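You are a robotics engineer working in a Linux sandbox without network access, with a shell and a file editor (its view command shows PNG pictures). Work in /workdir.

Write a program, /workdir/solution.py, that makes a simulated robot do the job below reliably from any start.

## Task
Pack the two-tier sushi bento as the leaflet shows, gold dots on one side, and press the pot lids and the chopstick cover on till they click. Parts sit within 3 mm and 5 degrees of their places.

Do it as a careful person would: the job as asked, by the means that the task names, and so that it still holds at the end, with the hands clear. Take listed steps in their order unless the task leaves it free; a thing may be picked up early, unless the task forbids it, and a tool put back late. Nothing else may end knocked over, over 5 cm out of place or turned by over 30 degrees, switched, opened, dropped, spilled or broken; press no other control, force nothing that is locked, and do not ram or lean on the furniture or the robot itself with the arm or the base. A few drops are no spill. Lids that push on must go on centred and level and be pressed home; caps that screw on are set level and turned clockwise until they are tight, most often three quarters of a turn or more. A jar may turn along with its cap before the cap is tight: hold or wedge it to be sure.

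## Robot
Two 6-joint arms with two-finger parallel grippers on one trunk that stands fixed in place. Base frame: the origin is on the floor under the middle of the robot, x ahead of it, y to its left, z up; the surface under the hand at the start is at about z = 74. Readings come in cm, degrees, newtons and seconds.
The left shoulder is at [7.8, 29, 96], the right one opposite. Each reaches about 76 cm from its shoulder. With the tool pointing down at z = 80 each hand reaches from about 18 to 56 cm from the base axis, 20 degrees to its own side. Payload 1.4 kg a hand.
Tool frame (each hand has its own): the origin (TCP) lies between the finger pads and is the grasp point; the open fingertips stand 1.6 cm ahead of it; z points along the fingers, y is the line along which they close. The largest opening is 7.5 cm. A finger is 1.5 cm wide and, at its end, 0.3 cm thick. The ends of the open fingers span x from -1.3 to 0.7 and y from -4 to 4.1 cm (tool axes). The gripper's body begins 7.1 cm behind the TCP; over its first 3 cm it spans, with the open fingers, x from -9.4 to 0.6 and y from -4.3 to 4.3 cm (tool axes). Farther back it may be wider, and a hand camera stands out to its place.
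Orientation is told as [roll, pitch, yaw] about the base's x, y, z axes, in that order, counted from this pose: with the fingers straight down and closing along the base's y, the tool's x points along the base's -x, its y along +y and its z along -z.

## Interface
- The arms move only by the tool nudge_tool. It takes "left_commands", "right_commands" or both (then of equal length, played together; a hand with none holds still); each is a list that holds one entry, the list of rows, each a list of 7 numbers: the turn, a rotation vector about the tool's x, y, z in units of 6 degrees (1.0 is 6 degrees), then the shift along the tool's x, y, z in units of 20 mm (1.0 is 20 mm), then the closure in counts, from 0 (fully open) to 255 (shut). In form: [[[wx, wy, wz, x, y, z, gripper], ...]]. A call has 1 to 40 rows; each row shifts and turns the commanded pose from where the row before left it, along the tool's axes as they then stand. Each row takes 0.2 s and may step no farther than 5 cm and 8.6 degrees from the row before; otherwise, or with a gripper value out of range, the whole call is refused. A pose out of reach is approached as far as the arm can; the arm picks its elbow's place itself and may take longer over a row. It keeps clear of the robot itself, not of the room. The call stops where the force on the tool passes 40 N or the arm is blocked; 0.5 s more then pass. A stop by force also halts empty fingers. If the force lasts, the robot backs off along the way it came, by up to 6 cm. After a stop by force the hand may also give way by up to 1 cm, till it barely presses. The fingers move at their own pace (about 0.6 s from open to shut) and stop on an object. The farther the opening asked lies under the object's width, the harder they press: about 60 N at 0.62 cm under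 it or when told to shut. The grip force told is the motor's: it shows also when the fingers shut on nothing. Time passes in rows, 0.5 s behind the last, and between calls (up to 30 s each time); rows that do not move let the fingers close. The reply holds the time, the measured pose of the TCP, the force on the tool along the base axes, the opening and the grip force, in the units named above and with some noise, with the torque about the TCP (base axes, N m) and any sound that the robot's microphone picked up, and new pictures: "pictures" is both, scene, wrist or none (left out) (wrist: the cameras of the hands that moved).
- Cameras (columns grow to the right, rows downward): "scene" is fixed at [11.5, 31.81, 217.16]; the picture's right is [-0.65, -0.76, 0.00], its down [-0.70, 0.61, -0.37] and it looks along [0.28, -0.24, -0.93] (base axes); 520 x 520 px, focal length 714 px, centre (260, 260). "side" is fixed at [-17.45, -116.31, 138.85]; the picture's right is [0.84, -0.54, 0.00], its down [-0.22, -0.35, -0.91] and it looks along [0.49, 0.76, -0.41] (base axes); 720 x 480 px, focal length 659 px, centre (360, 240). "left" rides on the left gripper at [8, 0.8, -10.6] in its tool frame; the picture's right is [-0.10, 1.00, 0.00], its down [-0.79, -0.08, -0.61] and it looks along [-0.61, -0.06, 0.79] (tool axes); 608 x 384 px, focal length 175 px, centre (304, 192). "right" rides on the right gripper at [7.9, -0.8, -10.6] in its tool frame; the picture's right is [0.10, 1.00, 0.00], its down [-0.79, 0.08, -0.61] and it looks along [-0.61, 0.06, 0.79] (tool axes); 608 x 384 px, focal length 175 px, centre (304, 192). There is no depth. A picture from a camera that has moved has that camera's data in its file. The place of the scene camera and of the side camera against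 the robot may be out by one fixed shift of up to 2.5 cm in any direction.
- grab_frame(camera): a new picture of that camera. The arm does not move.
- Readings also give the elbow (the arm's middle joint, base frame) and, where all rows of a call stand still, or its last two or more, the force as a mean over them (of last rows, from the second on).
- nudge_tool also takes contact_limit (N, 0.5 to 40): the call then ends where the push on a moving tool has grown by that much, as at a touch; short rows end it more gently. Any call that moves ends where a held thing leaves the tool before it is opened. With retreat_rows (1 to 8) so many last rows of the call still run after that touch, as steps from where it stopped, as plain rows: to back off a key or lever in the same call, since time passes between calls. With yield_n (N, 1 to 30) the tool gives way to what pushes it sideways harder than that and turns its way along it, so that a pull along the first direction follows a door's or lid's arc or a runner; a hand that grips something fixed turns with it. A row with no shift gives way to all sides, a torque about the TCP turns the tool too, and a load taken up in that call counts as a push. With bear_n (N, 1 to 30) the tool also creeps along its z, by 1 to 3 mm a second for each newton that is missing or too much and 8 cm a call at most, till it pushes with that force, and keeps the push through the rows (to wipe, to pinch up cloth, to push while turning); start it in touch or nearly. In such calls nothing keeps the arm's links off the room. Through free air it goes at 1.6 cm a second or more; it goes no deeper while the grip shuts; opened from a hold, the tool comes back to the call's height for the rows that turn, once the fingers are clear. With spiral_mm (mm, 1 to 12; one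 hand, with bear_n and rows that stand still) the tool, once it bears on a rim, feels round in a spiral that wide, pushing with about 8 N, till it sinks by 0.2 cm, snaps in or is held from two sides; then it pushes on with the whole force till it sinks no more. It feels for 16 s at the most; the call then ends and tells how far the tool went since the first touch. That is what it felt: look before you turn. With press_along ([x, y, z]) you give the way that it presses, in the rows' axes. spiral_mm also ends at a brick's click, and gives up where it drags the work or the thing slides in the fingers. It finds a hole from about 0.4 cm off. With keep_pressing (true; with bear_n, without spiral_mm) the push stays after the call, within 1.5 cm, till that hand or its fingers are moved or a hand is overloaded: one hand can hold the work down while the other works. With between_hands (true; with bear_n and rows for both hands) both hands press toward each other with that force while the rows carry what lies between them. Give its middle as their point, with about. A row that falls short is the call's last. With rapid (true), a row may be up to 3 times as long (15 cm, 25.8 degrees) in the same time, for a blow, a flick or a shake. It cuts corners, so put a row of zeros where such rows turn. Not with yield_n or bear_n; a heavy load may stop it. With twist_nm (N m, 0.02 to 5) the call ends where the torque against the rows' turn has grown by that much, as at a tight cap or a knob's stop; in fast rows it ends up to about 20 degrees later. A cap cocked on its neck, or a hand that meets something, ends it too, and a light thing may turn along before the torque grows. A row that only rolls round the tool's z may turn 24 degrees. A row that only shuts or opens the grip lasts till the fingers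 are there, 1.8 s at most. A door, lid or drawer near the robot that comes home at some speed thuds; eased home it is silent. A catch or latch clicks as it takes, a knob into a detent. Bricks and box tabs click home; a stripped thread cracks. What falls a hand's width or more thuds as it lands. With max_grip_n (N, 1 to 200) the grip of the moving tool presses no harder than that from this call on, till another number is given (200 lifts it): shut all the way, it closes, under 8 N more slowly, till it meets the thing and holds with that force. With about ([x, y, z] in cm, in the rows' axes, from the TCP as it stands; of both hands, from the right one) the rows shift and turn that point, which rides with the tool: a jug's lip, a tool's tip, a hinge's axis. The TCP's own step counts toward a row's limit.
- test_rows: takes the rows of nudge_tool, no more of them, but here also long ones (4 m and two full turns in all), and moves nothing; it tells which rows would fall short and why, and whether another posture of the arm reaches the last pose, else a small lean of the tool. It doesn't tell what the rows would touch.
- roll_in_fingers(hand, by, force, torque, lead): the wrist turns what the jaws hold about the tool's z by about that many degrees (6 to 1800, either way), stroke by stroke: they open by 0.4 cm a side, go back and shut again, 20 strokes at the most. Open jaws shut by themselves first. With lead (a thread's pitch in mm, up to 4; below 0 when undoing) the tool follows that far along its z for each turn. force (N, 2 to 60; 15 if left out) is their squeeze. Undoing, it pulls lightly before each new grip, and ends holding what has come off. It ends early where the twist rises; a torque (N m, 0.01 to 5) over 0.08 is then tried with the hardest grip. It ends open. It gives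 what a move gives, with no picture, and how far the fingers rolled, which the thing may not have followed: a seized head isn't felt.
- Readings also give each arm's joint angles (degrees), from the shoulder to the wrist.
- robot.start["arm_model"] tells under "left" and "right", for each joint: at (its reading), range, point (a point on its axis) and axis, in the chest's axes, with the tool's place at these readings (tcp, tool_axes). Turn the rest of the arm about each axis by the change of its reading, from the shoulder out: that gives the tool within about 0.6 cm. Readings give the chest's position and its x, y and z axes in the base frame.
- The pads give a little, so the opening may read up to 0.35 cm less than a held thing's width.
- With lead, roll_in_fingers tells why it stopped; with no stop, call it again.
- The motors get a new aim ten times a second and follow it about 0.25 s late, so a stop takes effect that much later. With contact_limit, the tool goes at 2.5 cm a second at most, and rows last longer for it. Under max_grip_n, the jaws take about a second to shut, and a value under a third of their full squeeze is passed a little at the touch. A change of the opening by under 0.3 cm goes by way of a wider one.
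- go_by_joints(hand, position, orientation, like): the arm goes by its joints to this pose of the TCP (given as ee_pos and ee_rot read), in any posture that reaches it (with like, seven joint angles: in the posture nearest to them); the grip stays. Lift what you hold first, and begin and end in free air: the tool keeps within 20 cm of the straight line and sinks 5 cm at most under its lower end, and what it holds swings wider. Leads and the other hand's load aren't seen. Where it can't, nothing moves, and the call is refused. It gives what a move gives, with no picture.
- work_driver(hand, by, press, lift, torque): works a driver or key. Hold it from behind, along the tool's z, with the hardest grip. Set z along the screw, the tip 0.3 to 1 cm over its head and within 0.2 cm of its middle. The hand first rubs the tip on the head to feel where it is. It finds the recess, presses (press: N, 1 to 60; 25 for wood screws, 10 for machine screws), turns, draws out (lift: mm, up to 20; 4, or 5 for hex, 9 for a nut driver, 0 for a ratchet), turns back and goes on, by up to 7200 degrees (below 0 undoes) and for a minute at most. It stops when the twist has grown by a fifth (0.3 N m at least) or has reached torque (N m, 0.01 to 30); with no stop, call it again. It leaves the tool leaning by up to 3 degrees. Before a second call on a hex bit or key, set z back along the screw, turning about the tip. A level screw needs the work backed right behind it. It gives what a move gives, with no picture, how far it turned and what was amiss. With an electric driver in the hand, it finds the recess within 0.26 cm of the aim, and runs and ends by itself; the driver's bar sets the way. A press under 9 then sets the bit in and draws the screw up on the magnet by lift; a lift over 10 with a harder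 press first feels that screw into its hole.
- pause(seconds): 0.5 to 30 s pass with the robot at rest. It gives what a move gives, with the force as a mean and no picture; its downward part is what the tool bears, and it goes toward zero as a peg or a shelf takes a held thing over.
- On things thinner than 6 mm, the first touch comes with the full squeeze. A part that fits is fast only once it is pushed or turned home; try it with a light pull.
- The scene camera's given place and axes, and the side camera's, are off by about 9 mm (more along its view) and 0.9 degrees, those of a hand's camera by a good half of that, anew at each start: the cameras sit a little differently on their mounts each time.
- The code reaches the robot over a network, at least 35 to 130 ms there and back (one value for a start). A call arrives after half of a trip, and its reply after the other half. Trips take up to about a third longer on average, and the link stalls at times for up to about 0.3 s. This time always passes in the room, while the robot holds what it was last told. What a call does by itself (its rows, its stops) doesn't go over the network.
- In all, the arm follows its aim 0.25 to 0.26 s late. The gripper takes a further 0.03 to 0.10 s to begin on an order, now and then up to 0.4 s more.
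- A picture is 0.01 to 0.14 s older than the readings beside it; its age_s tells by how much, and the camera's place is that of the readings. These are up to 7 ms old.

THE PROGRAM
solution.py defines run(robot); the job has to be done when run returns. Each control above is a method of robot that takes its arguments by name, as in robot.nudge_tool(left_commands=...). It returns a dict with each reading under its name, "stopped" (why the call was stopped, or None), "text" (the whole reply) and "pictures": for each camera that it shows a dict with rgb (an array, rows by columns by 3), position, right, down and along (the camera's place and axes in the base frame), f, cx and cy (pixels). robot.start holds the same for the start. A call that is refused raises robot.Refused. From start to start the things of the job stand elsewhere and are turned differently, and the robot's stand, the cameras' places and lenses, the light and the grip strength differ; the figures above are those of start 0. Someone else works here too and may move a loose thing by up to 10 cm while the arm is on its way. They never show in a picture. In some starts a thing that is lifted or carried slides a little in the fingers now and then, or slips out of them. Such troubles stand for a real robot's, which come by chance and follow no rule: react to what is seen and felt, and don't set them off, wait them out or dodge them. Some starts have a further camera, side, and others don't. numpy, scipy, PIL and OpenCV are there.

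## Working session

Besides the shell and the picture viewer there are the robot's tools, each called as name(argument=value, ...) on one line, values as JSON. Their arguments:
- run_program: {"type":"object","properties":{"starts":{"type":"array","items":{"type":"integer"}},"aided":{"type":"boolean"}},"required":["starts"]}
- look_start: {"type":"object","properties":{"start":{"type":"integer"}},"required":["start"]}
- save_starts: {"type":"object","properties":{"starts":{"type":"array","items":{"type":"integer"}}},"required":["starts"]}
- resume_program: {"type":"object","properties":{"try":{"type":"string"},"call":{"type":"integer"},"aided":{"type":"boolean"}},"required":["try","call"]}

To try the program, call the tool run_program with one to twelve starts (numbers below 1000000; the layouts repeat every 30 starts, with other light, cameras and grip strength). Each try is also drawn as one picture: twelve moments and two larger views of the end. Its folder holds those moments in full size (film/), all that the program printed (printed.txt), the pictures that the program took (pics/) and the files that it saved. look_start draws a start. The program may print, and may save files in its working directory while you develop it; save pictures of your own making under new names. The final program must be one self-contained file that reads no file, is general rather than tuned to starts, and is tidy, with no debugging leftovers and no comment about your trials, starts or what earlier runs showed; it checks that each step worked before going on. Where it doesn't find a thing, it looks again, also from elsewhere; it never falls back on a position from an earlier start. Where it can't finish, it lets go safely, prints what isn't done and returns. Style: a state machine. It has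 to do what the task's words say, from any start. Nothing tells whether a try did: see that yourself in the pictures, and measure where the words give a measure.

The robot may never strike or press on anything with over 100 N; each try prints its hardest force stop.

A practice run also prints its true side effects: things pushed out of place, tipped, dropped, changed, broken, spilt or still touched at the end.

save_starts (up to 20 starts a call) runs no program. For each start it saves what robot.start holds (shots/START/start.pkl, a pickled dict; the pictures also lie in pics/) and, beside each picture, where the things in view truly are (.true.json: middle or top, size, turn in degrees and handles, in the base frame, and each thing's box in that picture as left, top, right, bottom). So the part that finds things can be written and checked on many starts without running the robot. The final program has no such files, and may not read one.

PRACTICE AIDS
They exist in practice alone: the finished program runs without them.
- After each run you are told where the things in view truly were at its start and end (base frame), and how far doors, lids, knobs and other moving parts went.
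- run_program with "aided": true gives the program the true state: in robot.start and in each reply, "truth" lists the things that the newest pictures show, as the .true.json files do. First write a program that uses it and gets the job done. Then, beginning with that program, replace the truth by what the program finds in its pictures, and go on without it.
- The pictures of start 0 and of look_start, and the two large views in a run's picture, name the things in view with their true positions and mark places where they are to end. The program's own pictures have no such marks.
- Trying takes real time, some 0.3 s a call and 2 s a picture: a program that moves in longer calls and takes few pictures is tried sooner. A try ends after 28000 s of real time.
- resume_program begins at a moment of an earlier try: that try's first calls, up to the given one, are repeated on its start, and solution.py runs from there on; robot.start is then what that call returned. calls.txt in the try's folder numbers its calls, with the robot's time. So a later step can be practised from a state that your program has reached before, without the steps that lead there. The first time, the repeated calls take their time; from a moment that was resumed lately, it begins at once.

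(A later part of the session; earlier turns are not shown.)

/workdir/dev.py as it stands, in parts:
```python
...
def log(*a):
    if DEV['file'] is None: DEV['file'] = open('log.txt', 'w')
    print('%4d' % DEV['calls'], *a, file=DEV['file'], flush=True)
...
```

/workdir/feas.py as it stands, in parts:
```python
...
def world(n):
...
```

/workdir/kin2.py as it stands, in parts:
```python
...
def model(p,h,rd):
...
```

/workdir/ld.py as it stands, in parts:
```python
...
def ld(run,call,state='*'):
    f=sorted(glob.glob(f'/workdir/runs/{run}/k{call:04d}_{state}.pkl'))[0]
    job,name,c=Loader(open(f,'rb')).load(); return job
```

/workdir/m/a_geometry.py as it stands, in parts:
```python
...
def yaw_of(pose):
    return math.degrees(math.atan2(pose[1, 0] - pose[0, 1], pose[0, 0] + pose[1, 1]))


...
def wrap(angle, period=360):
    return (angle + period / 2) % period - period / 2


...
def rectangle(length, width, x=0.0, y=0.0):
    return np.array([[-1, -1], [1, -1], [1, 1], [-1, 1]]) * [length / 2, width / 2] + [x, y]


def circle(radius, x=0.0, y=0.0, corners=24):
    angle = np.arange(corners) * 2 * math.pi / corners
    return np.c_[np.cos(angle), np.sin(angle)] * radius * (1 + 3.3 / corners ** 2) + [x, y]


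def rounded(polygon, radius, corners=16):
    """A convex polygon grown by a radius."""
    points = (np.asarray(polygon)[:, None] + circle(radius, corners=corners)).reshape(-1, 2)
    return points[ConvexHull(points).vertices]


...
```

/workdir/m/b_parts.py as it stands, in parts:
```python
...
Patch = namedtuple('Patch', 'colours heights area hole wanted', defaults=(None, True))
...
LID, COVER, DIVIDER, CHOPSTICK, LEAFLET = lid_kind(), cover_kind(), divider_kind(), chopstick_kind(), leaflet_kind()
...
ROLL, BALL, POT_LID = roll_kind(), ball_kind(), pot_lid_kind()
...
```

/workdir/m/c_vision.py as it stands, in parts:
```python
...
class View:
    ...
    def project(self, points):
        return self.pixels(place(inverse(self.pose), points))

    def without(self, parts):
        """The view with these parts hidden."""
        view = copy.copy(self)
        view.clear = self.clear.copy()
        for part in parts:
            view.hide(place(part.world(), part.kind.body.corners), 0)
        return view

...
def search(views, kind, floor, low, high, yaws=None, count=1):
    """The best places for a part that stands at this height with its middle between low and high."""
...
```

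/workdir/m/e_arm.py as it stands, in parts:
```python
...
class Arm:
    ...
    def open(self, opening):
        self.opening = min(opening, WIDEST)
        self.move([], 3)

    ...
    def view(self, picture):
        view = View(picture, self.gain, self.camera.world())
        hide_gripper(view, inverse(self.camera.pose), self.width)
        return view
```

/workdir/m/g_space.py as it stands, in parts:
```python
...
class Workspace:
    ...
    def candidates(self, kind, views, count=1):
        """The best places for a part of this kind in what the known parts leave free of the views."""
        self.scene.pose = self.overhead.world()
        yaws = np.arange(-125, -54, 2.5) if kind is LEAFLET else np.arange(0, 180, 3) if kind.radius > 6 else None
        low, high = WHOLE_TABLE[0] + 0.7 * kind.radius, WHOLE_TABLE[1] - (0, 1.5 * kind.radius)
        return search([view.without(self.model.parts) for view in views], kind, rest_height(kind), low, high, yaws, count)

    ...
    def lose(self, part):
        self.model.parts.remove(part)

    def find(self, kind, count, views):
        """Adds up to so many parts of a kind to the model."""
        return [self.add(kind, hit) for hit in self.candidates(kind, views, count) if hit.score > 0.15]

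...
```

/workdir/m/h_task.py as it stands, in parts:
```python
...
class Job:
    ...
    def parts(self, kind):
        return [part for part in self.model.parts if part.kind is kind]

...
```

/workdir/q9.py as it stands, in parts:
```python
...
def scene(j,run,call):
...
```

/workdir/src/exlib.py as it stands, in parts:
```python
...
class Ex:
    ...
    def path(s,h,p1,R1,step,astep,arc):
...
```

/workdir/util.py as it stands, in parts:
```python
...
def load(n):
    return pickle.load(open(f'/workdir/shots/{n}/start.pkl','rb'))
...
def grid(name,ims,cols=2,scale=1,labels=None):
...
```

```bash
cd /workdir && ls; ls shots/0 shots/0/pics; cat ld.py q9.py sv.py ed.py; python - <<'E'
import json
t=json.load(open('shots/0/pics/000_scene.true.json'))
print(type(t)); 
th=t['things'] if isinstance(t,dict) else t
for x in th: print(x)
E
```

```text
acc.py
bak
build.py
cal.py
ck.py
col1.py
col2.py
crop.py
dev.py
e1.py
e2.py
e3.py
e4.py
ed.py
f1.txt
f2.txt
f3.py
f4.py
f5.py
far.py
feas.py
feas2.py
fing.py
fit0.py
fit1.py
fit2.py
fr.py
hand1.py
hyst.py
jm.py
jm2.py
jm3.py
kin0.py
kin1.py
kin2.py
kin3.py
ld.py
leaf.py
leaf2.py
leaf3.py
leaf4.py
leaf5.py
leaf6.py
leaf7.py
leaf8.py
lg.py
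lib.py
m
meas0.py
meas1.py
meas1b.py
meas2.py
meas3.py
meas4.py
meas5.py
meas6.py
one.py
pics
prof.py
q1.py
q10.py
q11.py
q12.py
q13.py
q14.py
q15.py
q16.py
q2.py
q3.py
q4.py
q5.py
q6.py
q7.py
q8.py
q9.py
rep.py
rp.py
rr.py
runs
sc1.py
shots
solution.py
src
st.py
start0
stiff.py
sv.py
t1.py
tl.py
util.py
v
x_cam.py
x_dither.py
x_drag.py
x_last.py
x_q.py
x_short.py
x_skip.py
shots/0:
pics
start.pkl

shots/0/pics:
000_left.json
000_left.png
000_left.true.json
000_right.json
000_right.png
000_right.true.json
000_scene.json
000_scene.png
000_scene.true.json
000_side.json
000_side.png
000_side.true.json
"""load(run, checkpoint) -> job, with the present code"""
import sys,pickle,glob
src=''.join(open(f).read() for f in sorted(glob.glob('/workdir/m/*.py')))+open('/workdir/dev.py').read()
exec(compile(src,'all','exec'))
def log(*a):
    if VERB[0]: print(*a)
VERB=[False]
def snap(*a): pass
DEV['robot']=None
def ld(run,call,state='*'):
    f=sorted(glob.glob(f'/workdir/runs/{run}/k{call:04d}_{state}.pkl'))[0]
    job,name,c=Loader(open(f,'rb')).load(); return job
from ld import *
import lib
def scene(j,run,call):
    import json
    from PIL import Image
    L=pickle.load(open(f'/workdir/runs/{run}/replies.pkl','rb')); F=sorted(glob.glob(f'/workdir/runs/{run}/pics/*_scene.png'),key=lambda f:int(os.path.basename(f).split('_')[0])); k=0
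    for n,a,o in L:
        if 'scene' in o['pictures']:
            if o['call']<=call: pic=dict(o['pictures']['scene'],rgb=np.array(Image.open(F[k]))[...,:3])
            k+=1
    j.space.scene=View(pic,j.space.overhead_gain,j.space.overhead.world()); j.space.look_from_above=lambda:None
if __name__=='__main__':
  for run,call,kind in (('026_start13',48,CHILLI_POT),('026_start13',73,MAKI['cabbage']),('026_start1',83,MAKI['carrot']),('026_start18',78,ROLL)):
    j=ld(run,call); scene(j,run,call); sp=j.space; far=lambda p:min(math.dist(p.world()[:2,3],a.foot) for a in sp.arms); p=max(j.parts(kind),key=far); a=sp.nearest_arm(p.world()[:3,3])
    print(run,p,p.world()[:3,3],far(p),'stand',a.tool.parent.world()[:3,3],a.tool.errors[:6])
    for x in (2.2,1.8,1.3,1,.7):
        t=sp.drag_pose(a,p,(upright(*p.world()[:3,3],a.bearing(p.world()[:3,3]))@shift(x,0,p.kind.height+.3))[:3,3]); print('  ',x,t is not None and a.tool.angles_for(t))
    try:
        t0=time.time(); T=sp.drag_plan(a,p); print('   plan',len(T),((T[0]@shift(z=1.6))-p.world())[:3,3],(T[-1]-T[0])[:3,3],time.time()-t0)
    except Trouble as e: print(e)
import sys,cv2,numpy as np
from util import grid
run=sys.argv[1]; ims=[cv2.imread((f'/tmp/rp/{run[1:]}' if run[0]=='r' else f'/workdir/runs/{run}')+f'/s{int(n):03d}.jpg')[...,::-1] for n in sys.argv[2:]]
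grid("a",ims,1 if len(ims)<2 else 2 if len(ims)<7 else 3,1 if len(ims)<2 else .7 if len(ims)<7 else .5)
def sub(f,*pairs):
    p='/workdir/m/'+f.removesuffix('.py')+'.py' if '/' not in f else f; s=open(p).read()
    for a,b in zip(pairs[::2],pairs[1::2]):
        assert s.count(a)==1,(f,s.count(a),a[:80]); s=s.replace(a,b)
    open(p,'w').write(s)
def between(f,a,b,new):
    p='/workdir/m/'+f.removesuffix('.py')+'.py'; s=open(p).read(); assert s.count(a)==1,(f,a); i=s.index(a); j=s.index(b,i+1) if b else len(s); open(p,'w').write(s[:i]+new+s[j:])
<class 'dict'>
{'name': 'black bento tier', 'centre': [50.7, -9.5, 76.1], 'size': [20.0, 13.5, 4.2], 'yaw': -85.0, 'tilt': 0, 'foot_top_z': [74.0, 78.2], 'box': [234, 217, 339, 326]}
{'name': 'red bento tier', 'centre': [61.1, -32.9, 76.4], 'size': [20.0, 13.5, 4.8], 'yaw': -90.0, 'tilt': 0, 'foot_top_z': [74.0, 78.8], 'box': [285, 126, 392, 222]}
{'name': 'bento divider', 'centre': [39.4, 24.3, 75.9], 'size': [12.5, 0.3, 3.1], 'yaw': -81.0, 'tilt': 0, 'foot_top_z': [74.4, 77.5], 'box': [173, 395, 215, 440]}
{'name': 'bento divider', 'centre': [42.6, 24.8, 75.9], 'size': [12.5, 0.3, 3.1], 'yaw': -81.0, 'tilt': 0, 'foot_top_z': [74.4, 77.5], 'box': [161, 384, 203, 429]}
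{'name': 'bento divider', 'centre': [45.7, 25.3, 75.9], 'size': [12.5, 0.3, 3.1], 'yaw': -81.0, 'tilt': 0, 'foot_top_z': [74.4, 77.5], 'box': [149, 368, 196, 419]}
{'name': 'carrot maki', 'centre': [36.9, 11.5, 75.7], 'size': [3.6, 3.6, 2.6], 'yaw': 100.0, 'tilt': 13, 'foot_top_z': [73.9, 77.4]}
{'name': 'carrot maki', 'centre': [57.5, 40.9, 75.3], 'size': [3.6, 3.6, 2.6], 'yaw': 12.0, 'tilt': 0, 'foot_top_z': [74.0, 76.6], 'box': [65, 389, 86, 409]}
{'name': 'avocado maki', 'centre': [68.9, 4.6, 75.8], 'size': [3.6, 3.6, 2.6], 'yaw': -159.0, 'tilt': 17, 'foot_top_z': [73.9, 77.7], 'box': [175, 240, 194, 260]}
{'name': 'avocado maki', 'centre': [56.5, 11.7, 75.9], 'size': [3.6, 3.6, 2.6], 'yaw': 31.0, 'tilt': 0, 'foot_top_z': [74.6, 77.2], 'box': [185, 302, 203, 322]}
{'name': 'cabbage maki', 'centre': [60.4, 5.1, 75.9], 'size': [3.6, 3.6, 2.6], 'yaw': 78.0, 'tilt': 0, 'foot_top_z': [74.6, 77.2], 'box': [198, 269, 216, 289]}
{'name': 'cabbage maki', 'centre': [43.2, 40.2, 75.3], 'size': [3.6, 3.6, 2.6], 'yaw': 171.0, 'tilt': 0, 'foot_top_z': [74.0, 76.6], 'box': [110, 443, 130, 463]}
{'name': 'rice paper roll', 'centre': [65.9, 12.6, 76.1], 'size': [3.4, 9.0, 3.0], 'yaw': -65.0, 'tilt': 0, 'foot_top_z': [74.6, 77.6], 'box': [142, 267, 184, 297]}
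{'name': 'rice ball', 'centre': [46.1, 9.1, 75.7], 'size': [5.0, 4.8, 2.6], 'yaw': 106.0, 'tilt': 7, 'foot_top_z': [74.0, 77.4]}
{'name': 'peanut sauce pot', 'centre': [34.2, -35.3, 75.1], 'size': [3.4, 3.4, 2.2], 'yaw': 86.0, 'tilt': 0, 'foot_top_z': [74.0, 76.2], 'box': [421, 254, 439, 264]}
{'name': 'chilli sauce pot', 'centre': [65.1, -51.9, 75.1], 'size': [3.4, 3.4, 2.2], 'yaw': -126.0, 'tilt': 0, 'foot_top_z': [74.0, 76.2], 'box': [378, 112, 394, 129]}
{'name': 'bento lid', 'centre': [44.7, -31.7, 75.2], 'size': [20.0, 13.5, 2.5], 'yaw': -90.0, 'tilt': 0, 'foot_top_z': [74.0, 76.5], 'box': [361, 185, 409, 215]}
```

```bash
cd /workdir && ls runs | tr '\n' ' '; du -sh runs; df -h . | tail -1; cat util.py | head -40
```

```text
002_start1 004_start3 005_start19 006_start19 007_start0 007_start12 007_start17 007_start24 007_start26 007_start28 007_start3 007_start7 008_start0 009_start3 010_start1 010_start7 011_start10 011_start3 012_start10 012_start3 013_start10 013_start3 014_start10 014_start19 014_start3 015_start10 015_start19 015_start3 016_start0 016_start10 016_start19 016_start3 016_start5 016_start6 017_start0 017_start10 017_start19 017_start3 017_start5 017_start6 018_start10 018_start3 019_start3 020_start12 020_start17 020_start27 020_start3 021_start17 021_start22 021_start3 021_start5 021_start8 022_start0 022_start10 022_start14 022_start19 022_start21 022_start23 022_start6 023_start0 023_start1 023_start13 023_start15 023_start18 023_start19 023_start21 023_start23 023_start6 023_start9 024_start20 024_start6 025_start20 026_start1 026_start13 026_start18 026_start2 027_start1 027_start13 027_start15 027_start21 027_start9 028_start0 028_start1 028_start11 028_start13 028_start15 028_start16 028_start17 028_start18 028_start2 028_start4 028_start6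 028_start9 029_start0 029_start11 029_start12 029_start16 029_start17 029_start18 029_start21 029_start25 029_start27 029_start29 029_start6 029_start9 11G	runs
/dev/vda        252G   13G   69G  16% /
import pickle, json, numpy as np, cv2
from PIL import Image
def load(n):
    return pickle.load(open(f'/workdir/shots/{n}/start.pkl','rb'))
def truth(n):
    out={}
    import os
    for c in ['scene','right','left','side']:
        p=f'/workdir/shots/{n}/pics/000_{c}.true.json'
        if os.path.exists(p):
            return json.load(open(p))['things']
def save(name,img):
    Image.fromarray(np.clip(img,0,255).astype(np.uint8)).save('/workdir/v/'+name+'.png')
def log(run):
    import glob
    return pickle.load(open(glob.glob(f'/workdir/runs/{run}*/log.pkl')[0],'rb'))
def pics(L):
    return [(e['tag'],c,p,e) for e in L for c,p in (e['o'].get('pictures') or {}).items()]
def grid(name,ims,cols=2,scale=1,labels=None):
    ims=[cv2.resize(i,None,fx=scale,fy=scale,interpolation=cv2.INTER_CUBIC) if scale!=1 else i.copy() for i in ims]
    H=max(i.shape[0] for i in ims);W=max(i.shape[1] for i in ims)
    out=np.zeros((H*((len(ims)+cols-1)//cols),W*cols,3),np.uint8)
    for k,i in enumerate(ims):
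        i=np.ascontiguousarray(np.clip(i,0,255).astype(np.uint8))
        if i.ndim==2: i=cv2.cvtColor(i,cv2.COLOR_GRAY2RGB)
        if labels: cv2.putText(i,str(labels[k]),(3,14),0,0.45,(255,255,0),1)
        out[k//cols*H:k//cols*H+i.shape[0],k%cols*W:k%cols*W+i.shape[1]]=i
    save(name,out)
def gam(i,g=0.6): return (255*(i/255.)**g).astype(np.uint8)
def camM(p): return np.array(p['position'],float),np.array([p['right'],p['down'],p['along']],float).T
def ray(p,uv):
    C,M=camM(p); uv=np.atleast_2d(uv)
    return C,np.c_[(uv[:,0]+.5-p['cx'])/p['f'],(uv[:,1]+.5-p['cy'])/p['f'],np.ones(len(uv))]@M.T
def onplane(p,uv,z):
    C,d=ray(p,uv); return C+d*((z-C[2])/d[:,2:3])
def proj(p,X):
    C,M=camM(p); Y=(np.atleast_2d(X)-C)@M
    return Y[:,:2]/Y[:,2:]*p['f']+[p['cx']-.5,p['cy']-.5]
def rlog(run,st):
    return pickle.load(open(f'/workdir/runs/{run}_start{st}/log.pkl','rb'))
```

```bash
cd /workdir && cat > b1.py <<'E'
from q9 import *
from util import grid
import re
def cases(pat=('026','027','028','029')):
    for d in sorted(glob.glob('/workdir/runs/*')):
        run=os.path.basename(d)
        if run[:3] not in pat: continue
        ks=sorted(glob.glob(d+'/k*_CHOOSE.pkl'))
        if not ks: continue
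        call=int(os.path.basename(ks[0])[1:5])
        try:
            j=ld(run,call,'CHOOSE'); scene(j,run,call)
        except Exception as e: print(run,'skip',repr(e)[:80]); continue
        L=pickle.load(open(d+'/replies.pkl','rb'))
        T=[o['truth'] for n,a,o in L if o.get('truth') and 'scene' in o['pictures'] and o['call']<=call][-1]
        T=T['things'] if isinstance(T,dict) else T
        yield run,j,T
if __name__=='__main__':
  ims=[];labs=[]
  for run,j,T in cases():
    sp=j.space
    for p in j.parts(BALL): sp.lose(p)
    t=[x for x in T if x['name']=='rice ball'][0]
    hits=sp.candidates(BALL,[sp.scene],3)
    print(run,t['centre'],t['yaw'],t['tilt'],[(round(h.score,2),round(math.dist(h[1:3],t['centre'][:2]),1),round(wrap(h.yaw-t['yaw']))) for h in hits])
    u=sp.scene.project(np.array([t['centre']]))[0].round().astype(int)
    im=cv2.getRectSubPix((255*(np.clip(sp.scene.rgb,0,255)/255)**.8).astype(np.uint8),(48,48),tuple(map(float,u)))
    ims.append(im); labs.append(run)
  grid('a',ims,8,4,labs)
E
export OMP_NUM_THREADS=1; time python b1.py
```

```text
026_start1 [38.9, -4.3, 75.8] 166.0 0 [(0.78, 0.4, 9), (0.4, 3.9, -166), (0.3, 52.0, 97)]
026_start13 [40.9, -8.4, 75.7] -69.0 7 [(0.73, 0.1, 7), (0.14, 46.1, 25), (0.13, 32.6, -168)]
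026_start18 [41.4, 8.2, 75.8] 50.0 0 [(0.7, 0.2, 3), (0.18, 17.5, 125), (0.1, 32.3, 178)]
026_start2 [36.2, -5.4, 75.6] 49.0 10 [(0.71, 0.3, 4), (0.31, 3.7, -146), (0.2, 23.4, -14)]
027_start1 [38.9, -4.3, 75.8] 166.0 0 [(0.77, 0.4, 9), (0.37, 3.9, -175), (0.27, 52.0, 97)]
027_start13 [40.9, -8.4, 75.7] -69.0 7 [(0.75, 0.4, -10), (0.13, 32.4, -168), (0.13, 51.9, -10)]
027_start15 [33.9, 3.1, 75.8] 65.0 0 [(0.62, 1.8, 93), (0.59, 23.4, 58), (0.42, 57.2, 23)]
027_start21 [32.5, -2.5, 75.5] 55.0 9 [(0.35, 0.4, -2), (0.23, 3.5, 155), (0.2, 52.0, 15)]
027_start9 [31.6, -5.9, 75.7] -63.0 7 [(0.32, 0.3, 1), (0.24, 23.0, -122), (0.2, 32.8, 133)]
028_start0 [46.1, 9.1, 75.7] 106.0 7 [(0.73, 0.5, -1), (0.15, 95.5, -150), (0.11, 16.6, -168)]
028_start1 [38.9, -4.3, 75.8] 166.0 0 [(0.78, 0.4, 9), (0.38, 3.9, -175), (0.29, 52.0, 97)]
028_start11 [27.9, 9.2, 75.7] 53.0 11 [(0.73, 58.9, 175), (0.69, 61.0, -132), (0.66, 59.7, 175)]
028_start13 [40.9, -8.4, 75.7] -69.0 7 [(0.74, 0.4, -10), (0.14, 32.4, -168), (0.13, 51.9, -10)]
028_start15 [33.9, 3.1, 75.8] 65.0 0 [(0.62, 0.3, 5), (0.61, 23.4, 58), (0.4, 57.2, 23)]
028_start16 [41.4, 5.8, 75.6] -1.0 8 [(0.69, 3.1, -166), (0.35, 1.3, 19), (0.2, 17.3, 36)]
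028_start17 [40.1, -14.3, 75.8] 116.0 0 [(0.51, 0.5, 7), (0.19, 46.2, 77), (0.17, 41.4, 77)]
028_start18 [41.4, 8.2, 75.8] 50.0 0 [(0.68, 0.2, 3), (0.17, 17.4, 108), (0.11, 11.5, -164)]
028_start2 [36.2, -5.4, 75.6] 49.0 10 [(0.72, 0.2, 4), (0.33, 3.5, -146), (0.21, 24.0, -14)]
028_start4 [49.5, 22.7, 75.9] -78.0 0 [(0.73, 0.5, -1), (0.3, 10.9, 148), (0.11, 3.4, -177)]
028_start6 [49.1, 33.6, 75.3] -150.0 0 [(0.55, 1.0, 0), (0.1, 31.9, -52), (0.1, 11.8, -122)]
028_start9 [31.6, -5.9, 75.7] -63.0 7 [(0.33, 0.4, 1), (0.24, 23.4, -139), (0.24, 32.7, 133)]
029_start0 [46.1, 9.1, 75.7] 106.0 7 [(0.73, 0.6, -1), (0.29, 21.1, -106), (0.16, 95.6, -150)]
029_start11 [27.9, 9.2, 75.7] 53.0 11 [(0.73, 59.1, 157), (0.69, 61.2, -132), (0.66, 59.7, 175)]
029_start12 [19.6, 5.2, 75.3] -54.0 0 [(0.22, 24.5, 142), (0.22, 68.2, -60), (0.18, 26.1, -131)]
029_start16 [41.4, 5.8, 75.6] -1.0 8 [(0.73, 3.1, 176), (0.48, 0.4, -8), (0.17, 68.3, -149)]
029_start17 [40.1, -14.3, 75.8] 116.0 0 [(0.53, 0.6, 7), (0.22, 46.2, 77), (0.21, 5.8, 7)]
029_start18 [41.4, 8.2, 75.8] 50.0 0 [(0.68, 0.1, 3), (0.1, 32.3, -164), (0.09, 36.0, 73)]
029_start21 [32.5, -2.5, 75.5] 55.0 9 [(0.34, 0.6, -2), (0.24, 26.5, 68), (0.24, 3.4, 155)]
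029_start25 [30.8, 3.3, 75.3] -112.0 0 [(0.62, 0.2, -2), (0.6, 57.5, -178), (0.51, 52.2, 130)]
029_start27 [24.9, 6.6, 75.7] 153.0 12 [(0.65, 61.1, 163), (0.62, 57.5, -48), (0.57, 70.9, 163)]
029_start29 [51.2, -3.9, 75.9] 8.0 0 [(0.63, 0.3, 10), (0.2, 32.3, 150), (0.18, 34.8, 115)]
029_start6 [49.1, 33.6, 75.3] -150.0 0 [(0.65, 0.6, 0), (0.15, 12.7, -52), (0.1, 31.8, -70)]
029_start9 [31.6, -5.9, 75.7] -63.0 7 [(0.26, 0.5, 1), (0.23, 23.0, -122), (0.21, 28.2, 168)]
real	0m18.559s
user	0m18.097s
sys	0m0.387s
```

View /workdir/v/a.png

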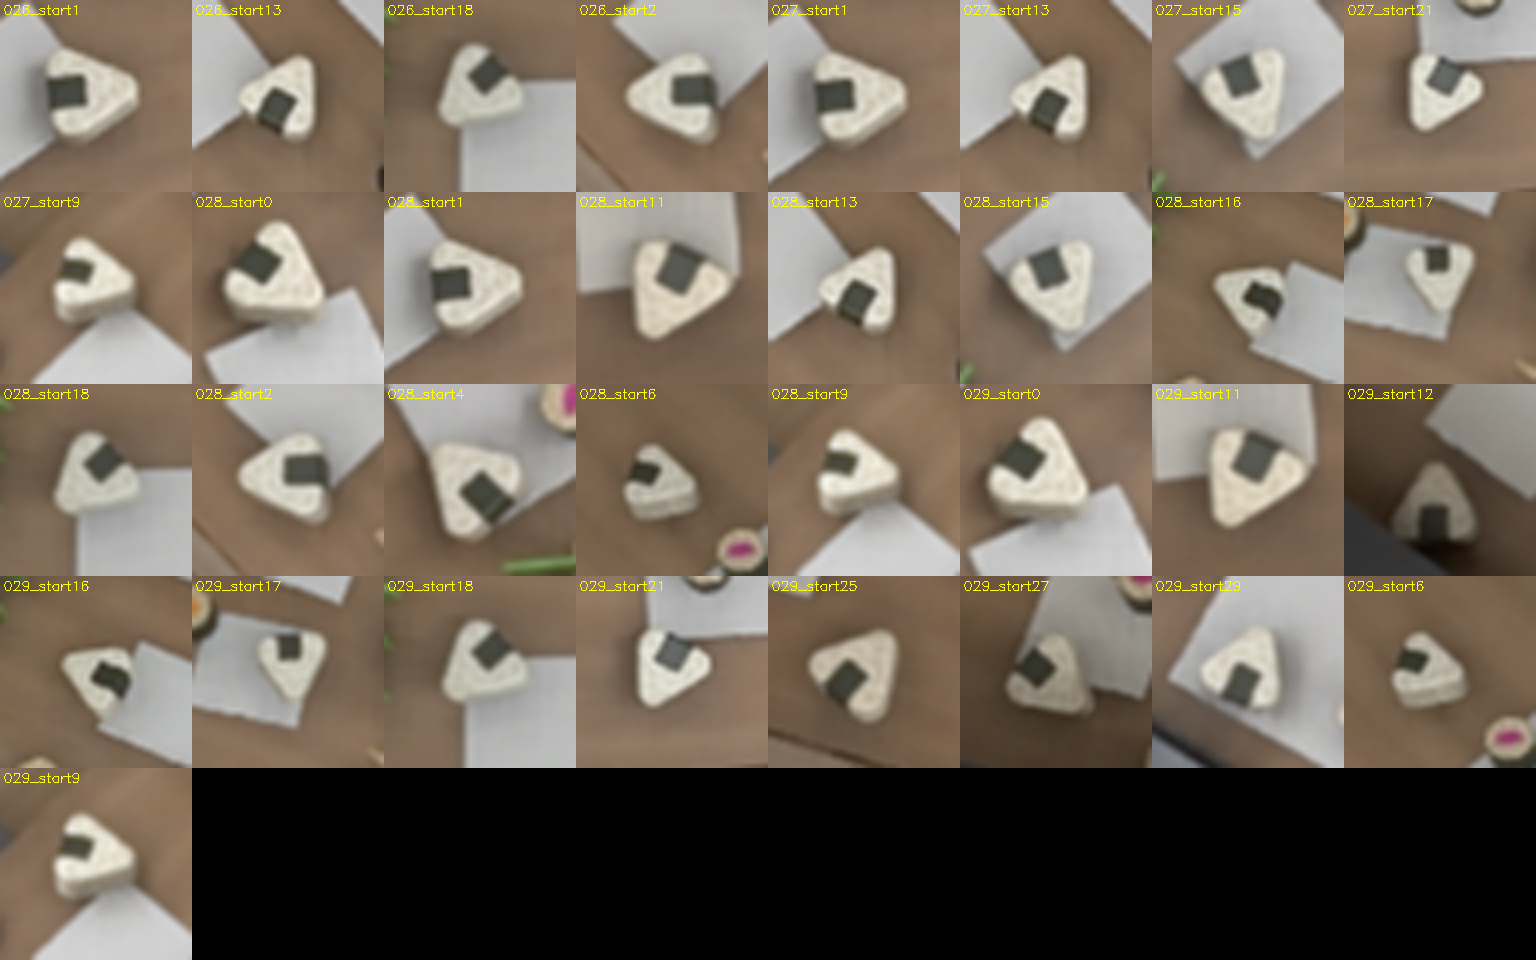

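```bash
cd /workdir && cat > b2.py <<'E'
from b1 import *
ims=[];labs=[]
for run,j,T in cases(('029','028')):
    if run not in ('029_start11','029_start25','029_start27','028_start15','029_start12','029_start9'): continue
    sp=j.space
    for p in j.parts(BALL): sp.lose(p)
    hits=sp.candidates(BALL,[sp.scene],3)
    v=sp.scene.without(sp.model.parts)
    im=(255*(np.clip(sp.scene.rgb,0,255)/255)**.8*(0.6+0.4*v.clear[...,None])).astype(np.uint8).copy()
    for h in hits:
        u=sp.scene.project(np.array([[h.x,h.y,76.]]))[0].round().astype(int); cv2.circle(im,tuple(map(int,u)),14,(255,0,0),1)
    print(run,[np.array(h) for h in hits],[p.world()[:3,3] for p in j.parts(LEAFLET)])
    ims.append(im); labs.append(run)
grid('a',ims,3,1,labs)
E
export OMP_NUM_THREADS=1; python b2.py
```

```text
028_start15 [array([ 0.62, 33.6 ,  3.12, 70.14]), array([  0.61,  56.04,  10.6 , 122.75]), array([ 0.4 , 90.14, -7.22, 87.68])] [array([ 74.49, -26.61,  74.  ])]
029_start11 [array([  0.73,  73.42, -28.56, 210.43]), array([  0.69,  89.04,  11.7 , 280.58]), array([  0.66,  87.5 ,   5.1 , 227.97])] []
029_start12 [array([ 0.22, 43.94,  8.4 , 87.68]), array([  0.22,  87.72,   8.62, 245.5 ]), array([  0.18,  41.74,  18.96, 175.36])] [array([ 69.54, -18.96,  74.  ])]
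029_start25 [array([  0.62,  30.74,   3.12, 245.5 ]), array([ 0.6 , 88.16, -0.18, 70.14]), array([  0.51,  71.22, -29.66,  17.54])] [array([ 80.34, -26.16,  74.  ])]
029_start27 [array([  0.65,  85.74,  12.36, 315.65]), array([  0.62,  82.22,  10.82, 105.22]), array([  0.57,  18.42, -63.98, 315.65])] [array([ 71.79, -16.26,  74.  ])]
029_start9 [array([  0.26,  31.4 ,  -5.46, 298.11]), array([  0.23,  18.2 , -24.6 , 175.36]), array([  0.21,  21.06, -32.08, 105.22])] [array([ 73.59, -37.86,  74.  ])]
```

View /workdir/v/a.png

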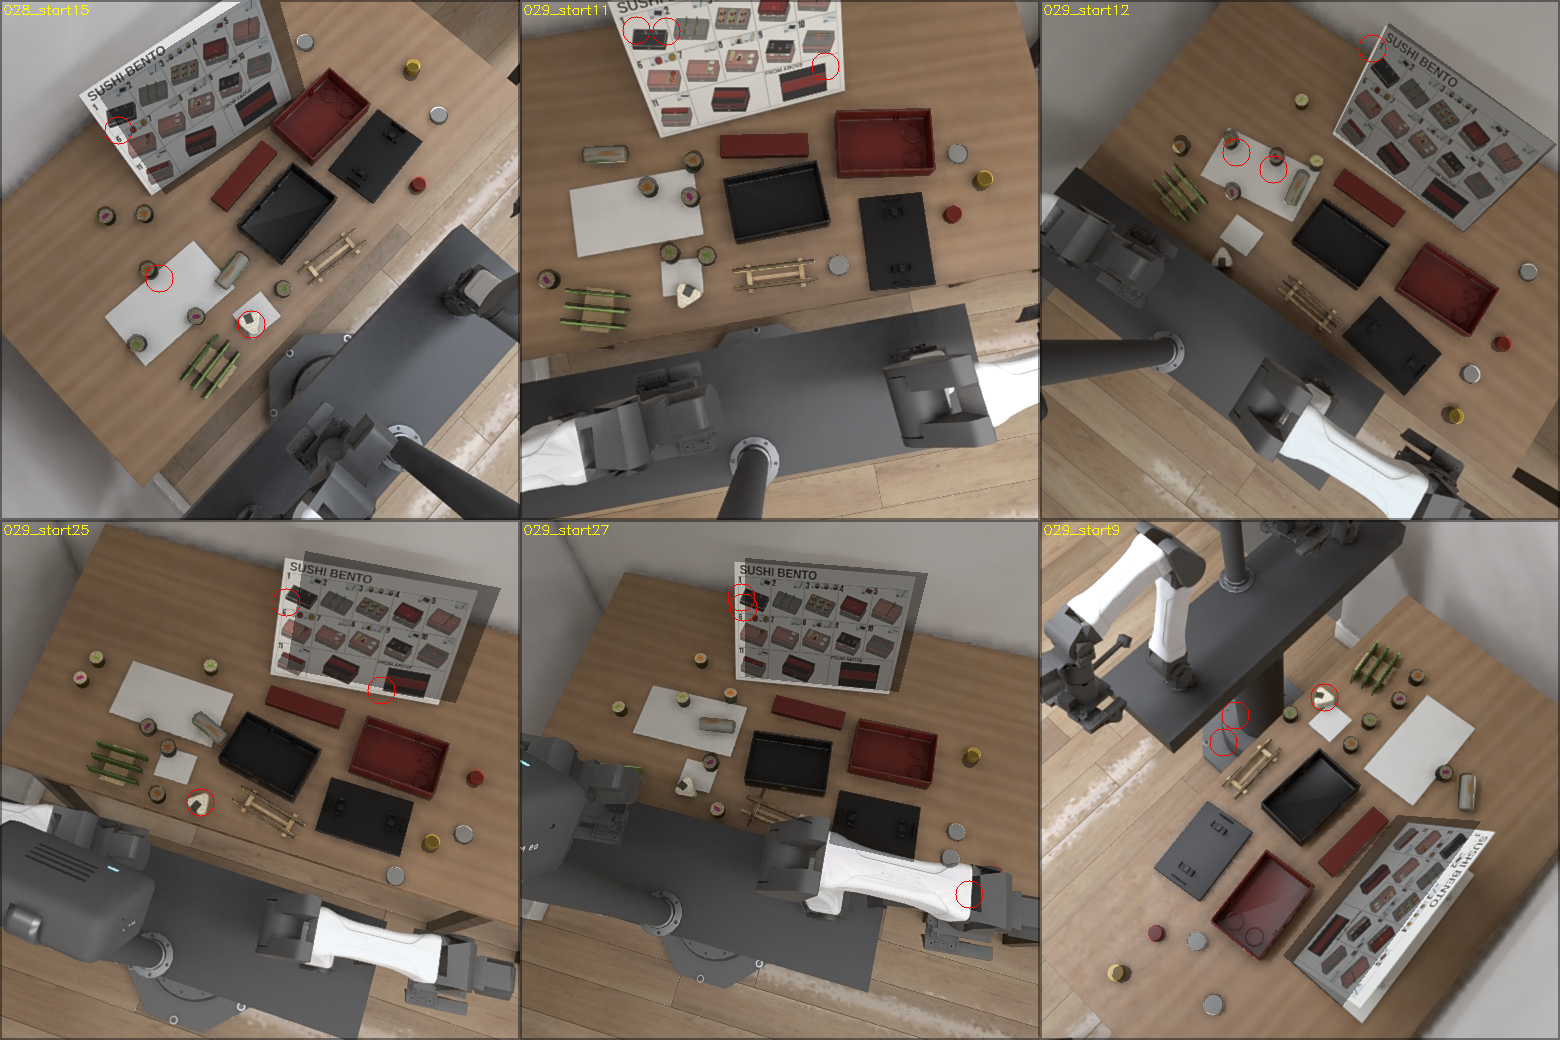

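```bash
cd /workdir && ls runs/029_start16/pics | head -8; cat rp.py | head -50; cat > b3.py <<'E'
"""collects (view, truth) of scene pictures and close views for a kind"""
from b1 import *
from PIL import Image
def wrist_pic(run,L,call,side):
    F=sorted(glob.glob(f'/workdir/runs/{run}/pics/*_{side}.png'),key=lambda f:int(os.path.basename(f).split('_')[0])); k=0; pic=None
    for n,a,o in L:
        if side in o['pictures']:
            if o['call']<=call: pic=(k,o)
            k+=1
    return dict(pic[1]['pictures'][side],rgb=np.array(Image.open(F[pic[0]]))[...,:3]),pic[1]
def close(kind,name,pat=('026','027','028','029'),states=('PLAN',)):
    for d in sorted(glob.glob('/workdir/runs/*')):
        run=os.path.basename(d)
        if run[:3] not in pat: continue
        L=None
        for line in open(d+'/log.txt'):
            w=line.split()
            if len(w)>3 and w[1]=='STATE' and w[2] in states and kind.name in line:
                call=int(w[0])
                try: j=ld(run,call,w[2])
                except Exception: continue
                if L is None: L=pickle.load(open(d+'/replies.pkl','rb'))
                last=[o for n,a,o in L if o['call']<=call and o['pictures']][-1]
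                side=list(last['pictures'])[0]
                if side=='scene' or last['call']!=call: continue
                pic,o=wrist_pic(run,L,call,side); arm=getattr(j.space,side)
                T=o.get('truth'); T=T['things'] if isinstance(T,dict) else T
                t=[x for x in T or [] if x['name']==name]
                yield run,call,j,arm,pic,(t[0] if t else None)
if __name__=='__main__':
    out=[]
    for run,call,j,arm,pic,t in close(BALL,'rice ball'):
        if t: out.append((run,call,arm.side,pic,t)); print(run,call,t['centre'],t['yaw'],j.part.world()[:3,3],round(yaw_of(j.part.world())))
    pickle.dump(out,open('/tmp/ball_close.pkl','wb'))
E
export OMP_NUM_THREADS=1; time python b3.py
```

```text
000_left.json
000_left.png
000_right.json
000_right.png
000_scene.json
000_scene.png
000_side.json
000_side.png
"""replay: python3 rp.py RUN [upto]"""
import glob,sys,os,pickle,numpy as np
from PIL import Image
src=''.join(open(f).read() for f in sorted(glob.glob('/workdir/m/*.py')))+'\n'+open('/workdir/dev.py').read()
exec(compile(src,'all','exec'))
def recording(run):
    d='/workdir/runs/'+run; L=pickle.load(open(d+'/replies.pkl','rb')); E=pickle.load(open(d+'/events.pkl','rb'))
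    R={}; files={c:sorted(glob.glob(f'{d}/pics/*_{c}.png'),key=lambda f:int(os.path.basename(f).split('_')[0])) for c in('scene','left','right','side')}
    for n,a,o in L:
        R[o['call']]=o
        for c,p in o['pictures'].items(): p['file']=files[c].pop(0)
    return R,E
def loaded(p):
    return dict(p,rgb=np.array(Image.open(p['file']))[...,:3])
def replay(run,upto=99999,snaps=False,each=None):
    R,E=recording(run); out='/tmp/rp/'+run; os.makedirs(out,exist_ok=True); os.chdir(out)
    for f in glob.glob('s*.jpg'): os.remove(f)
    DEV.update(n=0,calls=0,file=open('log.txt','w'),snap=snaps,truth={})
    class Rb: start=dict(R[0],pictures={c:loaded(p) for c,p in R[0]['pictures'].items()})
    Arm.open=Arm.rise=Arm.ease=Workspace.lift=lambda *a:None
    sp=Workspace(Rb); now=0; arms={a.side:a for a in sp.arms}
    def dec(t):
        k,v=t
        if k=='P': return [n for n in sp.model.nodes if isinstance(n,Part)][v]
        if k=='A': return arms[v]
        if k=='K': return ALL_KINDS[v]
        if k=='L': return [dec(x) for x in v]
        if k=='pic': return loaded(next(iter(R[v]['pictures'].values())))
        if k=='reply': return R[v]
        if k=='V': return v
        return globals()[k](*v)
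    A={o['call']:a for n,a,o in pickle.load(open(f'/workdir/runs/{run}/replies.pkl','rb'))}
    for call,name,args in E:
        if call>upto: break
        while now<call:
            now+=1; o=R[now]
            for s in arms:
                if s+'_commands' in A[now]: arms[s].take(o)
            if o.get('truth'): DEV['truth']=o['truth']['things'] if isinstance(o['truth'],dict) else o['truth']
            if 'scene' in o['pictures']: sp.scene=View(loaded(o['pictures']['scene']),sp.overhead_gain,sp.overhead.world())
        DEV['calls']=call; a=[dec(x) for x in args]
        if each: each(sp,call,name,a,'before')
        try: r=getattr(sp,name)(*a)
        except Trouble as t: log('TROUBLE',t); r=None
        if each: each(sp,call,name,a,r)
    os.chdir('/workdir'); return sp
if __name__=='__main__': replay(sys.argv[1],int(sys.argv[2]) if sys.argv[2:] else 99999,1)
028_start1 1769 [38.9, -4.3, 75.8] 166.0 [38.82 -4.35 74.58] 168
028_start13 1266 [40.9, -8.4, 75.7] -69.0 [40.95 -8.48 74.53] -68
028_start15 1436 [33.9, 3.1, 75.8] 65.0 [33.59  3.11 74.25] 67
028_start17 1452 [38.7, -16.2, 75.7] 147.0 [ 39.11 -15.89  74.41] 145
028_start2 1317 [36.1, -5.5, 75.6] 46.0 [36.22 -5.99 74.62] 45
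028_start4 1716 [49.6, 22.7, 75.9] -78.0 [49.28 22.5  74.52] -78
028_start4 1757 [35.4, -4.2, 75.3] -59.0 [34.74 -4.48 74.3 ] -59
028_start6 1437 [49.1, 33.6, 75.3] -150.0 [48.92 33.77 74.15] -149
028_start6 1480 [30.9, 12.3, 75.3] -151.0 [30.51 12.41 74.36] -151
028_start9 1555 [31.6, -5.9, 75.7] -63.0 [31.51 -6.03 74.29] -63
029_start0 1234 [46.1, 9.1, 75.7] 106.0 [46.05  9.06 74.39] 106
029_start0 1272 [50.5, 14.7, 75.3] -150.0 [50.52 14.83 74.34] -149
029_start0 1317 [48.9, 8.9, 75.3] -151.0 [48.88  8.95 74.33] -150
029_start11 1615 [27.6, 9.7, 75.7] 50.0 [27.63  9.49 74.25] 49
029_start12 1492 [19.6, 5.2, 75.3] -54.0 [18.98  4.66 74.26] -52
029_start12 1547 [31.4, 12.7, 75.3] -119.0 [30.89 12.47 74.29] -119
029_start16 1362 [41.4, 5.8, 75.6] -1.0 [41.55  2.88 74.72] -175
029_start16 1383 [41.5, 5.9, 75.6] -1.0 [41.61  2.9  74.74] -175
029_start16 1403 [41.5, 5.9, 75.6] -1.0 [41.68  2.94 74.74] -175
029_start16 1438 [40.3, 7.5, 75.3] -21.0 [39.49  5.21 74.48] 161
029_start16 1458 [40.5, 7.8, 75.3] -21.0 [39.25  5.11 74.48] 161
029_start17 1605 [40.1, -14.3, 75.8] 116.0 [ 40.23 -14.64  74.51] 118
029_start21 1952 [32.5, -2.5, 75.5] 55.0 [34.85 -3.93 74.48] -122
029_start21 1970 [32.5, -2.4, 75.5] 55.0 [34.88 -3.91 74.49] -123
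029_start21 1986 [32.4, -2.6, 75.5] 55.0 [34.83 -3.94 74.49] -123
029_start21 2003 [32.6, -2.3, 75.5] 54.0 [34.9  -3.92 74.47] -123
029_start21 2044 [44.1, -23.0, 79.9] 64.0 [ 46.53 -24.09  78.82] -114
029_start25 1561 [31.5, 4.3, 75.3] -107.0 [88.2   0.65 74.4 ] 67
029_start25 1571 [31.5, 4.3, 75.3] -107.0 [88.56 -0.15 75.1 ] 65
029_start25 1585 [31.5, 4.3, 75.3] -107.0 [88.72 -0.51 75.19] 65
029_start25 1599 [31.5, 4.3, 75.3] -107.0 [89.06 -0.55 75.2 ] 65
029_start25 1613 [31.5, 4.3, 75.3] -107.0 [89.16 -0.54 75.2 ] 65
029_start29 1716 [50.6, 1.8, 75.9] 9.0 [50.99 -0.56 74.53] -166
029_start29 1735 [50.6, 1.9, 75.9] 9.0 [50.87 -0.62 74.69] -166
029_start29 1755 [50.8, 2.2, 75.9] 9.0 [50.85 -0.57 74.76] -166
029_start29 1783 [51.2, 2.5, 75.9] 8.0 [50.88 -0.5  74.74] -166
029_start29 1802 [51.2, 2.5, 75.9] 8.0 [51.05 -0.4  74.7 ] -167
029_start6 1322 [49.1, 33.6, 75.3] -150.0 [49.07 33.77 74.16] -150
029_start6 1366 [29.9, -5.8, 75.3] 179.0 [29.76 -6.13 74.16] 178
029_start9 1588 [31.6, -5.9, 75.7] -63.0 [31.54 -5.89 74.31] -62
real	0m5.603s
user	0m5.222s
sys	0m0.281s
```

```bash
cd /workdir && cat > b4.py <<'E'
from b3 import *
corners = [[-1.6, -1.5], [1.6, -1.5], [0, 1.5]]
plan, face, band = rounded(corners, 0.9), rounded(corners, 0.65), rectangle(1.8, 2.0, y=-1.4)
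RC=('rice','cream','bamboo'); ND=('nori','black','glare','sheen')
V={'old':BALL.patches,
 'a':[Patch(RC,(2.6,),face,rounded(band,.2)),Patch(('nori','black','glare'),(2.6,),rectangle(1.4,1.5,y=-1.3))],
 'b':[Patch(RC,(2.6,),face,rounded(band,.2)),Patch(('nori','black','glare'),(2.6,),rectangle(1.4,1.5,y=-1.3)),Patch(RC,(2.6,),rounded(plan,1.2),rounded(plan,.3),False)],
 'c':[Patch(RC,(2.6,),face,rounded(band,.2)),Patch(ND,(2.6,),rectangle(1.4,1.5,y=-1.3)),Patch(RC,(2.6,),rounded(plan,1.2),rounded(plan,.3),False)],
 }
if __name__=='__main__':
  for run,j,T in cases(('028','029')):
    sp=j.space
    for p in j.parts(BALL)+j.parts(LEAFLET): sp.lose(p)
    sp.find(LEAFLET,1,[sp.scene])
    t=[x for x in T if x['name']=='rice ball'][0]; s='%-12s'%run
    for k,v in V.items():
        BALL.patches=v
        hits=sp.candidates(BALL,[sp.scene],3)
        ok=[h.score for h in hits if math.dist(h[1:3],t['centre'][:2])<1.3 and abs(wrap(h.yaw-t['yaw']))<25]+[0]
        bad=[h.score for h in hits if h.score not in ok]
        s+=' | %s %.2f %.2f%s'%(k,ok[0],bad[0],'*' if bad[0]>ok[0] else ' ')
    print(s)
  for run,call,j,arm,pic,t in close(BALL,'rice ball'):
    if not t or math.dist(t['centre'][:2],j.part.world()[:2,3])>8: continue
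    v=arm.view(pic); c=np.array(t['centre'][:2]); s='%-12s %4d'%(run,call)
    for k,p in V.items():
        BALL.patches=p
        hits=search([v],BALL,t['centre'][2]-1.3,c-6,c+6,None,3)
        ok=[h.score for h in hits if math.dist(h[1:3],t['centre'][:2])<1.3 and abs(wrap(h.yaw-t['yaw']))<25]+[0]
        bad=[h.score for h in hits if h.score not in ok]
        s+=' | %s %.2f %.2f%s'%(k,ok[0],bad[0],'*' if bad[0]>ok[0] else ' ')
    print(s)
E
export OMP_NUM_THREADS=1; time python b4.py
```

```text
028_start0   | old 0.73 0.15  | a 0.65 0.08  | b 0.62 0.06  | c 0.66 0.16 
028_start1   | old 0.78 0.38  | a 0.70 0.14  | b 0.66 0.11  | c 0.67 0.11 
028_start11  | old 0.00 0.73* | a 0.71 0.35  | b 0.64 0.30  | c 0.68 0.30 
028_start13  | old 0.74 0.14  | a 0.61 0.09  | b 0.60 0.06  | c 0.61 0.17 
028_start15  | old 0.62 0.61  | a 0.69 0.14  | b 0.68 0.10  | c 0.70 0.23 
028_start16  | old 0.35 0.69* | a 0.58 0.11  | b 0.56 0.09  | c 0.56 0.13 
028_start17  | old 0.51 0.19  | a 0.44 0.04  | b 0.41 0.05  | c 0.44 0.07 
028_start18  | old 0.68 0.17  | a 0.61 0.06  | b 0.59 0.06  | c 0.61 0.22 
028_start2   | old 0.72 0.33  | a 0.65 0.13  | b 0.62 0.09  | c 0.64 0.11 
028_start4   | old 0.73 0.30  | a 0.67 0.09  | b 0.63 0.09  | c 0.65 0.15 
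028_start6   | old 0.55 0.10  | a 0.51 0.04  | b 0.48 0.04  | c 0.49 0.13 
028_start9   | old 0.33 0.24  | a 0.26 0.07  | b 0.24 0.06  | c 0.30 0.13 
029_start0   | old 0.73 0.29  | a 0.66 0.05  | b 0.64 0.06  | c 0.68 0.16 
029_start11  | old 0.00 0.73* | a 0.71 0.33  | b 0.65 0.28  | c 0.69 0.28 
029_start12  | old 0.00 0.22* | a 0.00 0.10* | b 0.00 0.08* | c 0.00 0.17*
029_start16  | old 0.48 0.73* | a 0.62 0.13  | b 0.59 0.11  | c 0.61 0.14 
029_start17  | old 0.53 0.22  | a 0.46 0.05  | b 0.43 0.04  | c 0.45 0.07 
029_start18  | old 0.68 0.10  | a 0.60 0.07  | b 0.59 0.05  | c 0.61 0.20 
029_start21  | old 0.34 0.24  | a 0.55 0.08  | b 0.54 0.07  | c 0.57 0.10 
029_start25  | old 0.62 0.41  | a 0.62 0.06  | b 0.63 0.04  | c 0.64 0.16 
029_start27  | old 0.00 0.57* | a 0.27 0.12  | b 0.25 0.10  | c 0.26 0.20 
029_start29  | old 0.63 0.20  | a 0.56 0.08  | b 0.56 0.07  | c 0.60 0.18 
029_start6   | old 0.65 0.15  | a 0.60 0.04  | b 0.55 0.04  | c 0.56 0.14 
029_start9   | old 0.26 0.23  | a 0.21 0.07  | b 0.19 0.06  | c 0.00 0.31*
028_start1   1769 | old 0.90 0.43  | a 0.80 0.13  | b 0.80 0.11  | c 0.81 0.11 
028_start13  1266 | old 0.79 0.12  | a 0.78 0.12  | b 0.78 0.08  | c 0.78 0.08 
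028_start15  1436 | old 0.88 0.21  | a 0.81 0.14  | b 0.77 0.11  | c 0.78 0.11 
028_start17  1452 | old 0.81 0.61  | a 0.71 0.18  | b 0.70 0.14  | c 0.71 0.14 
028_start2   1317 | old 0.83 0.16  | a 0.76 0.09  | b 0.76 0.07  | c 0.76 0.07 
028_start4   1716 | old 0.85 0.16  | a 0.82 0.12  | b 0.81 0.08  | c 0.81 0.09 
028_start4   1757 | old 0.86 0.12  | a 0.79 0.11  | b 0.77 0.08  | c 0.78 0.09 
028_start6   1437 | old 0.89 0.10  | a 0.86 0.10  | b 0.85 0.09  | c 0.85 0.09 
028_start6   1480 | old 0.73 0.16  | a 0.75 0.16  | b 0.74 0.13  | c 0.75 0.13 
028_start9   1555 | old 0.82 0.07  | a 0.77 0.10  | b 0.75 0.05  | c 0.75 0.05 
029_start0   1234 | old 0.81 0.08  | a 0.73 0.05  | b 0.70 0.05  | c 0.70 0.09 
029_start0   1272 | old 0.89 0.14  | a 0.80 0.12  | b 0.79 0.11  | c 0.79 0.11 
029_start0   1317 | old 0.85 0.14  | a 0.80 0.12  | b 0.78 0.12  | c 0.78 0.13 
029_start11  1615 | old 0.26 0.13  | a 0.49 0.07  | b 0.49 0.08  | c 0.49 0.11 
029_start12  1492 | old 0.39 0.02  | a 0.36 0.02  | b 0.36 0.02  | c 0.36 0.03 
029_start12  1547 | old 0.58 0.07  | a 0.71 0.09  | b 0.72 0.06  | c 0.72 0.11 
029_start16  1362 | old 0.37 0.85* | a 0.81 0.06  | b 0.81 0.09  | c 0.81 0.09 
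029_start16  1383 | old 0.30 0.84* | a 0.82 0.09  | b 0.82 0.08  | c 0.82 0.08 
029_start16  1403 | old 0.29 0.86* | a 0.84 0.08  | b 0.83 0.07  | c 0.83 0.08 
029_start16  1438 | old 0.81 0.35  | a 0.80 0.10  | b 0.82 0.11  | c 0.82 0.11 
029_start16  1458 | old 0.77 0.24  | a 0.77 0.09  | b 0.79 0.10  | c 0.80 0.10 
029_start17  1605 | old 0.85 0.16  | a 0.75 0.14  | b 0.76 0.10  | c 0.76 0.10 
029_start21  1952 | old 0.69 0.42  | a 0.75 0.11  | b 0.76 0.15  | c 0.77 0.15 
029_start21  1970 | old 0.62 0.38  | a 0.70 0.12  | b 0.71 0.11  | c 0.71 0.11 
029_start21  1986 | old 0.69 0.38  | a 0.74 0.15  | b 0.75 0.12  | c 0.75 0.12 
029_start21  2003 | old 0.66 0.31  | a 0.75 0.10  | b 0.76 0.14  | c 0.77 0.14 
029_start21  2044 | old 0.88 0.12  | a 0.76 0.06  | b 0.76 0.05  | c 0.77 0.11 
029_start29  1716 | old 0.87 0.66  | a 0.75 0.17  | b 0.71 0.14  | c 0.71 0.14 
029_start29  1735 | old 0.87 0.60  | a 0.77 0.14  | b 0.71 0.11  | c 0.72 0.12 
029_start29  1755 | old 0.86 0.65  | a 0.76 0.15  | b 0.70 0.13  | c 0.71 0.14 
029_start29  1783 | old 0.85 0.55  | a 0.74 0.12  | b 0.69 0.10  | c 0.69 0.11 
029_start29  1802 | old 0.83 0.63  | a 0.71 0.14  | b 0.67 0.12  | c 0.68 0.13 
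029_start6   1322 | old 0.86 0.11  | a 0.84 0.10  | b 0.83 0.10  | c 0.83 0.10 
029_start6   1366 | old 0.88 0.30  | a 0.75 0.13  | b 0.75 0.10  | c 0.76 0.11 
029_start9   1588 | old 0.83 0.10  | a 0.77 0.09  | b 0.76 0.07  | c 0.77 0.07 
real	0m58.951s
user	0m58.907s
sys	0m0.544s
```

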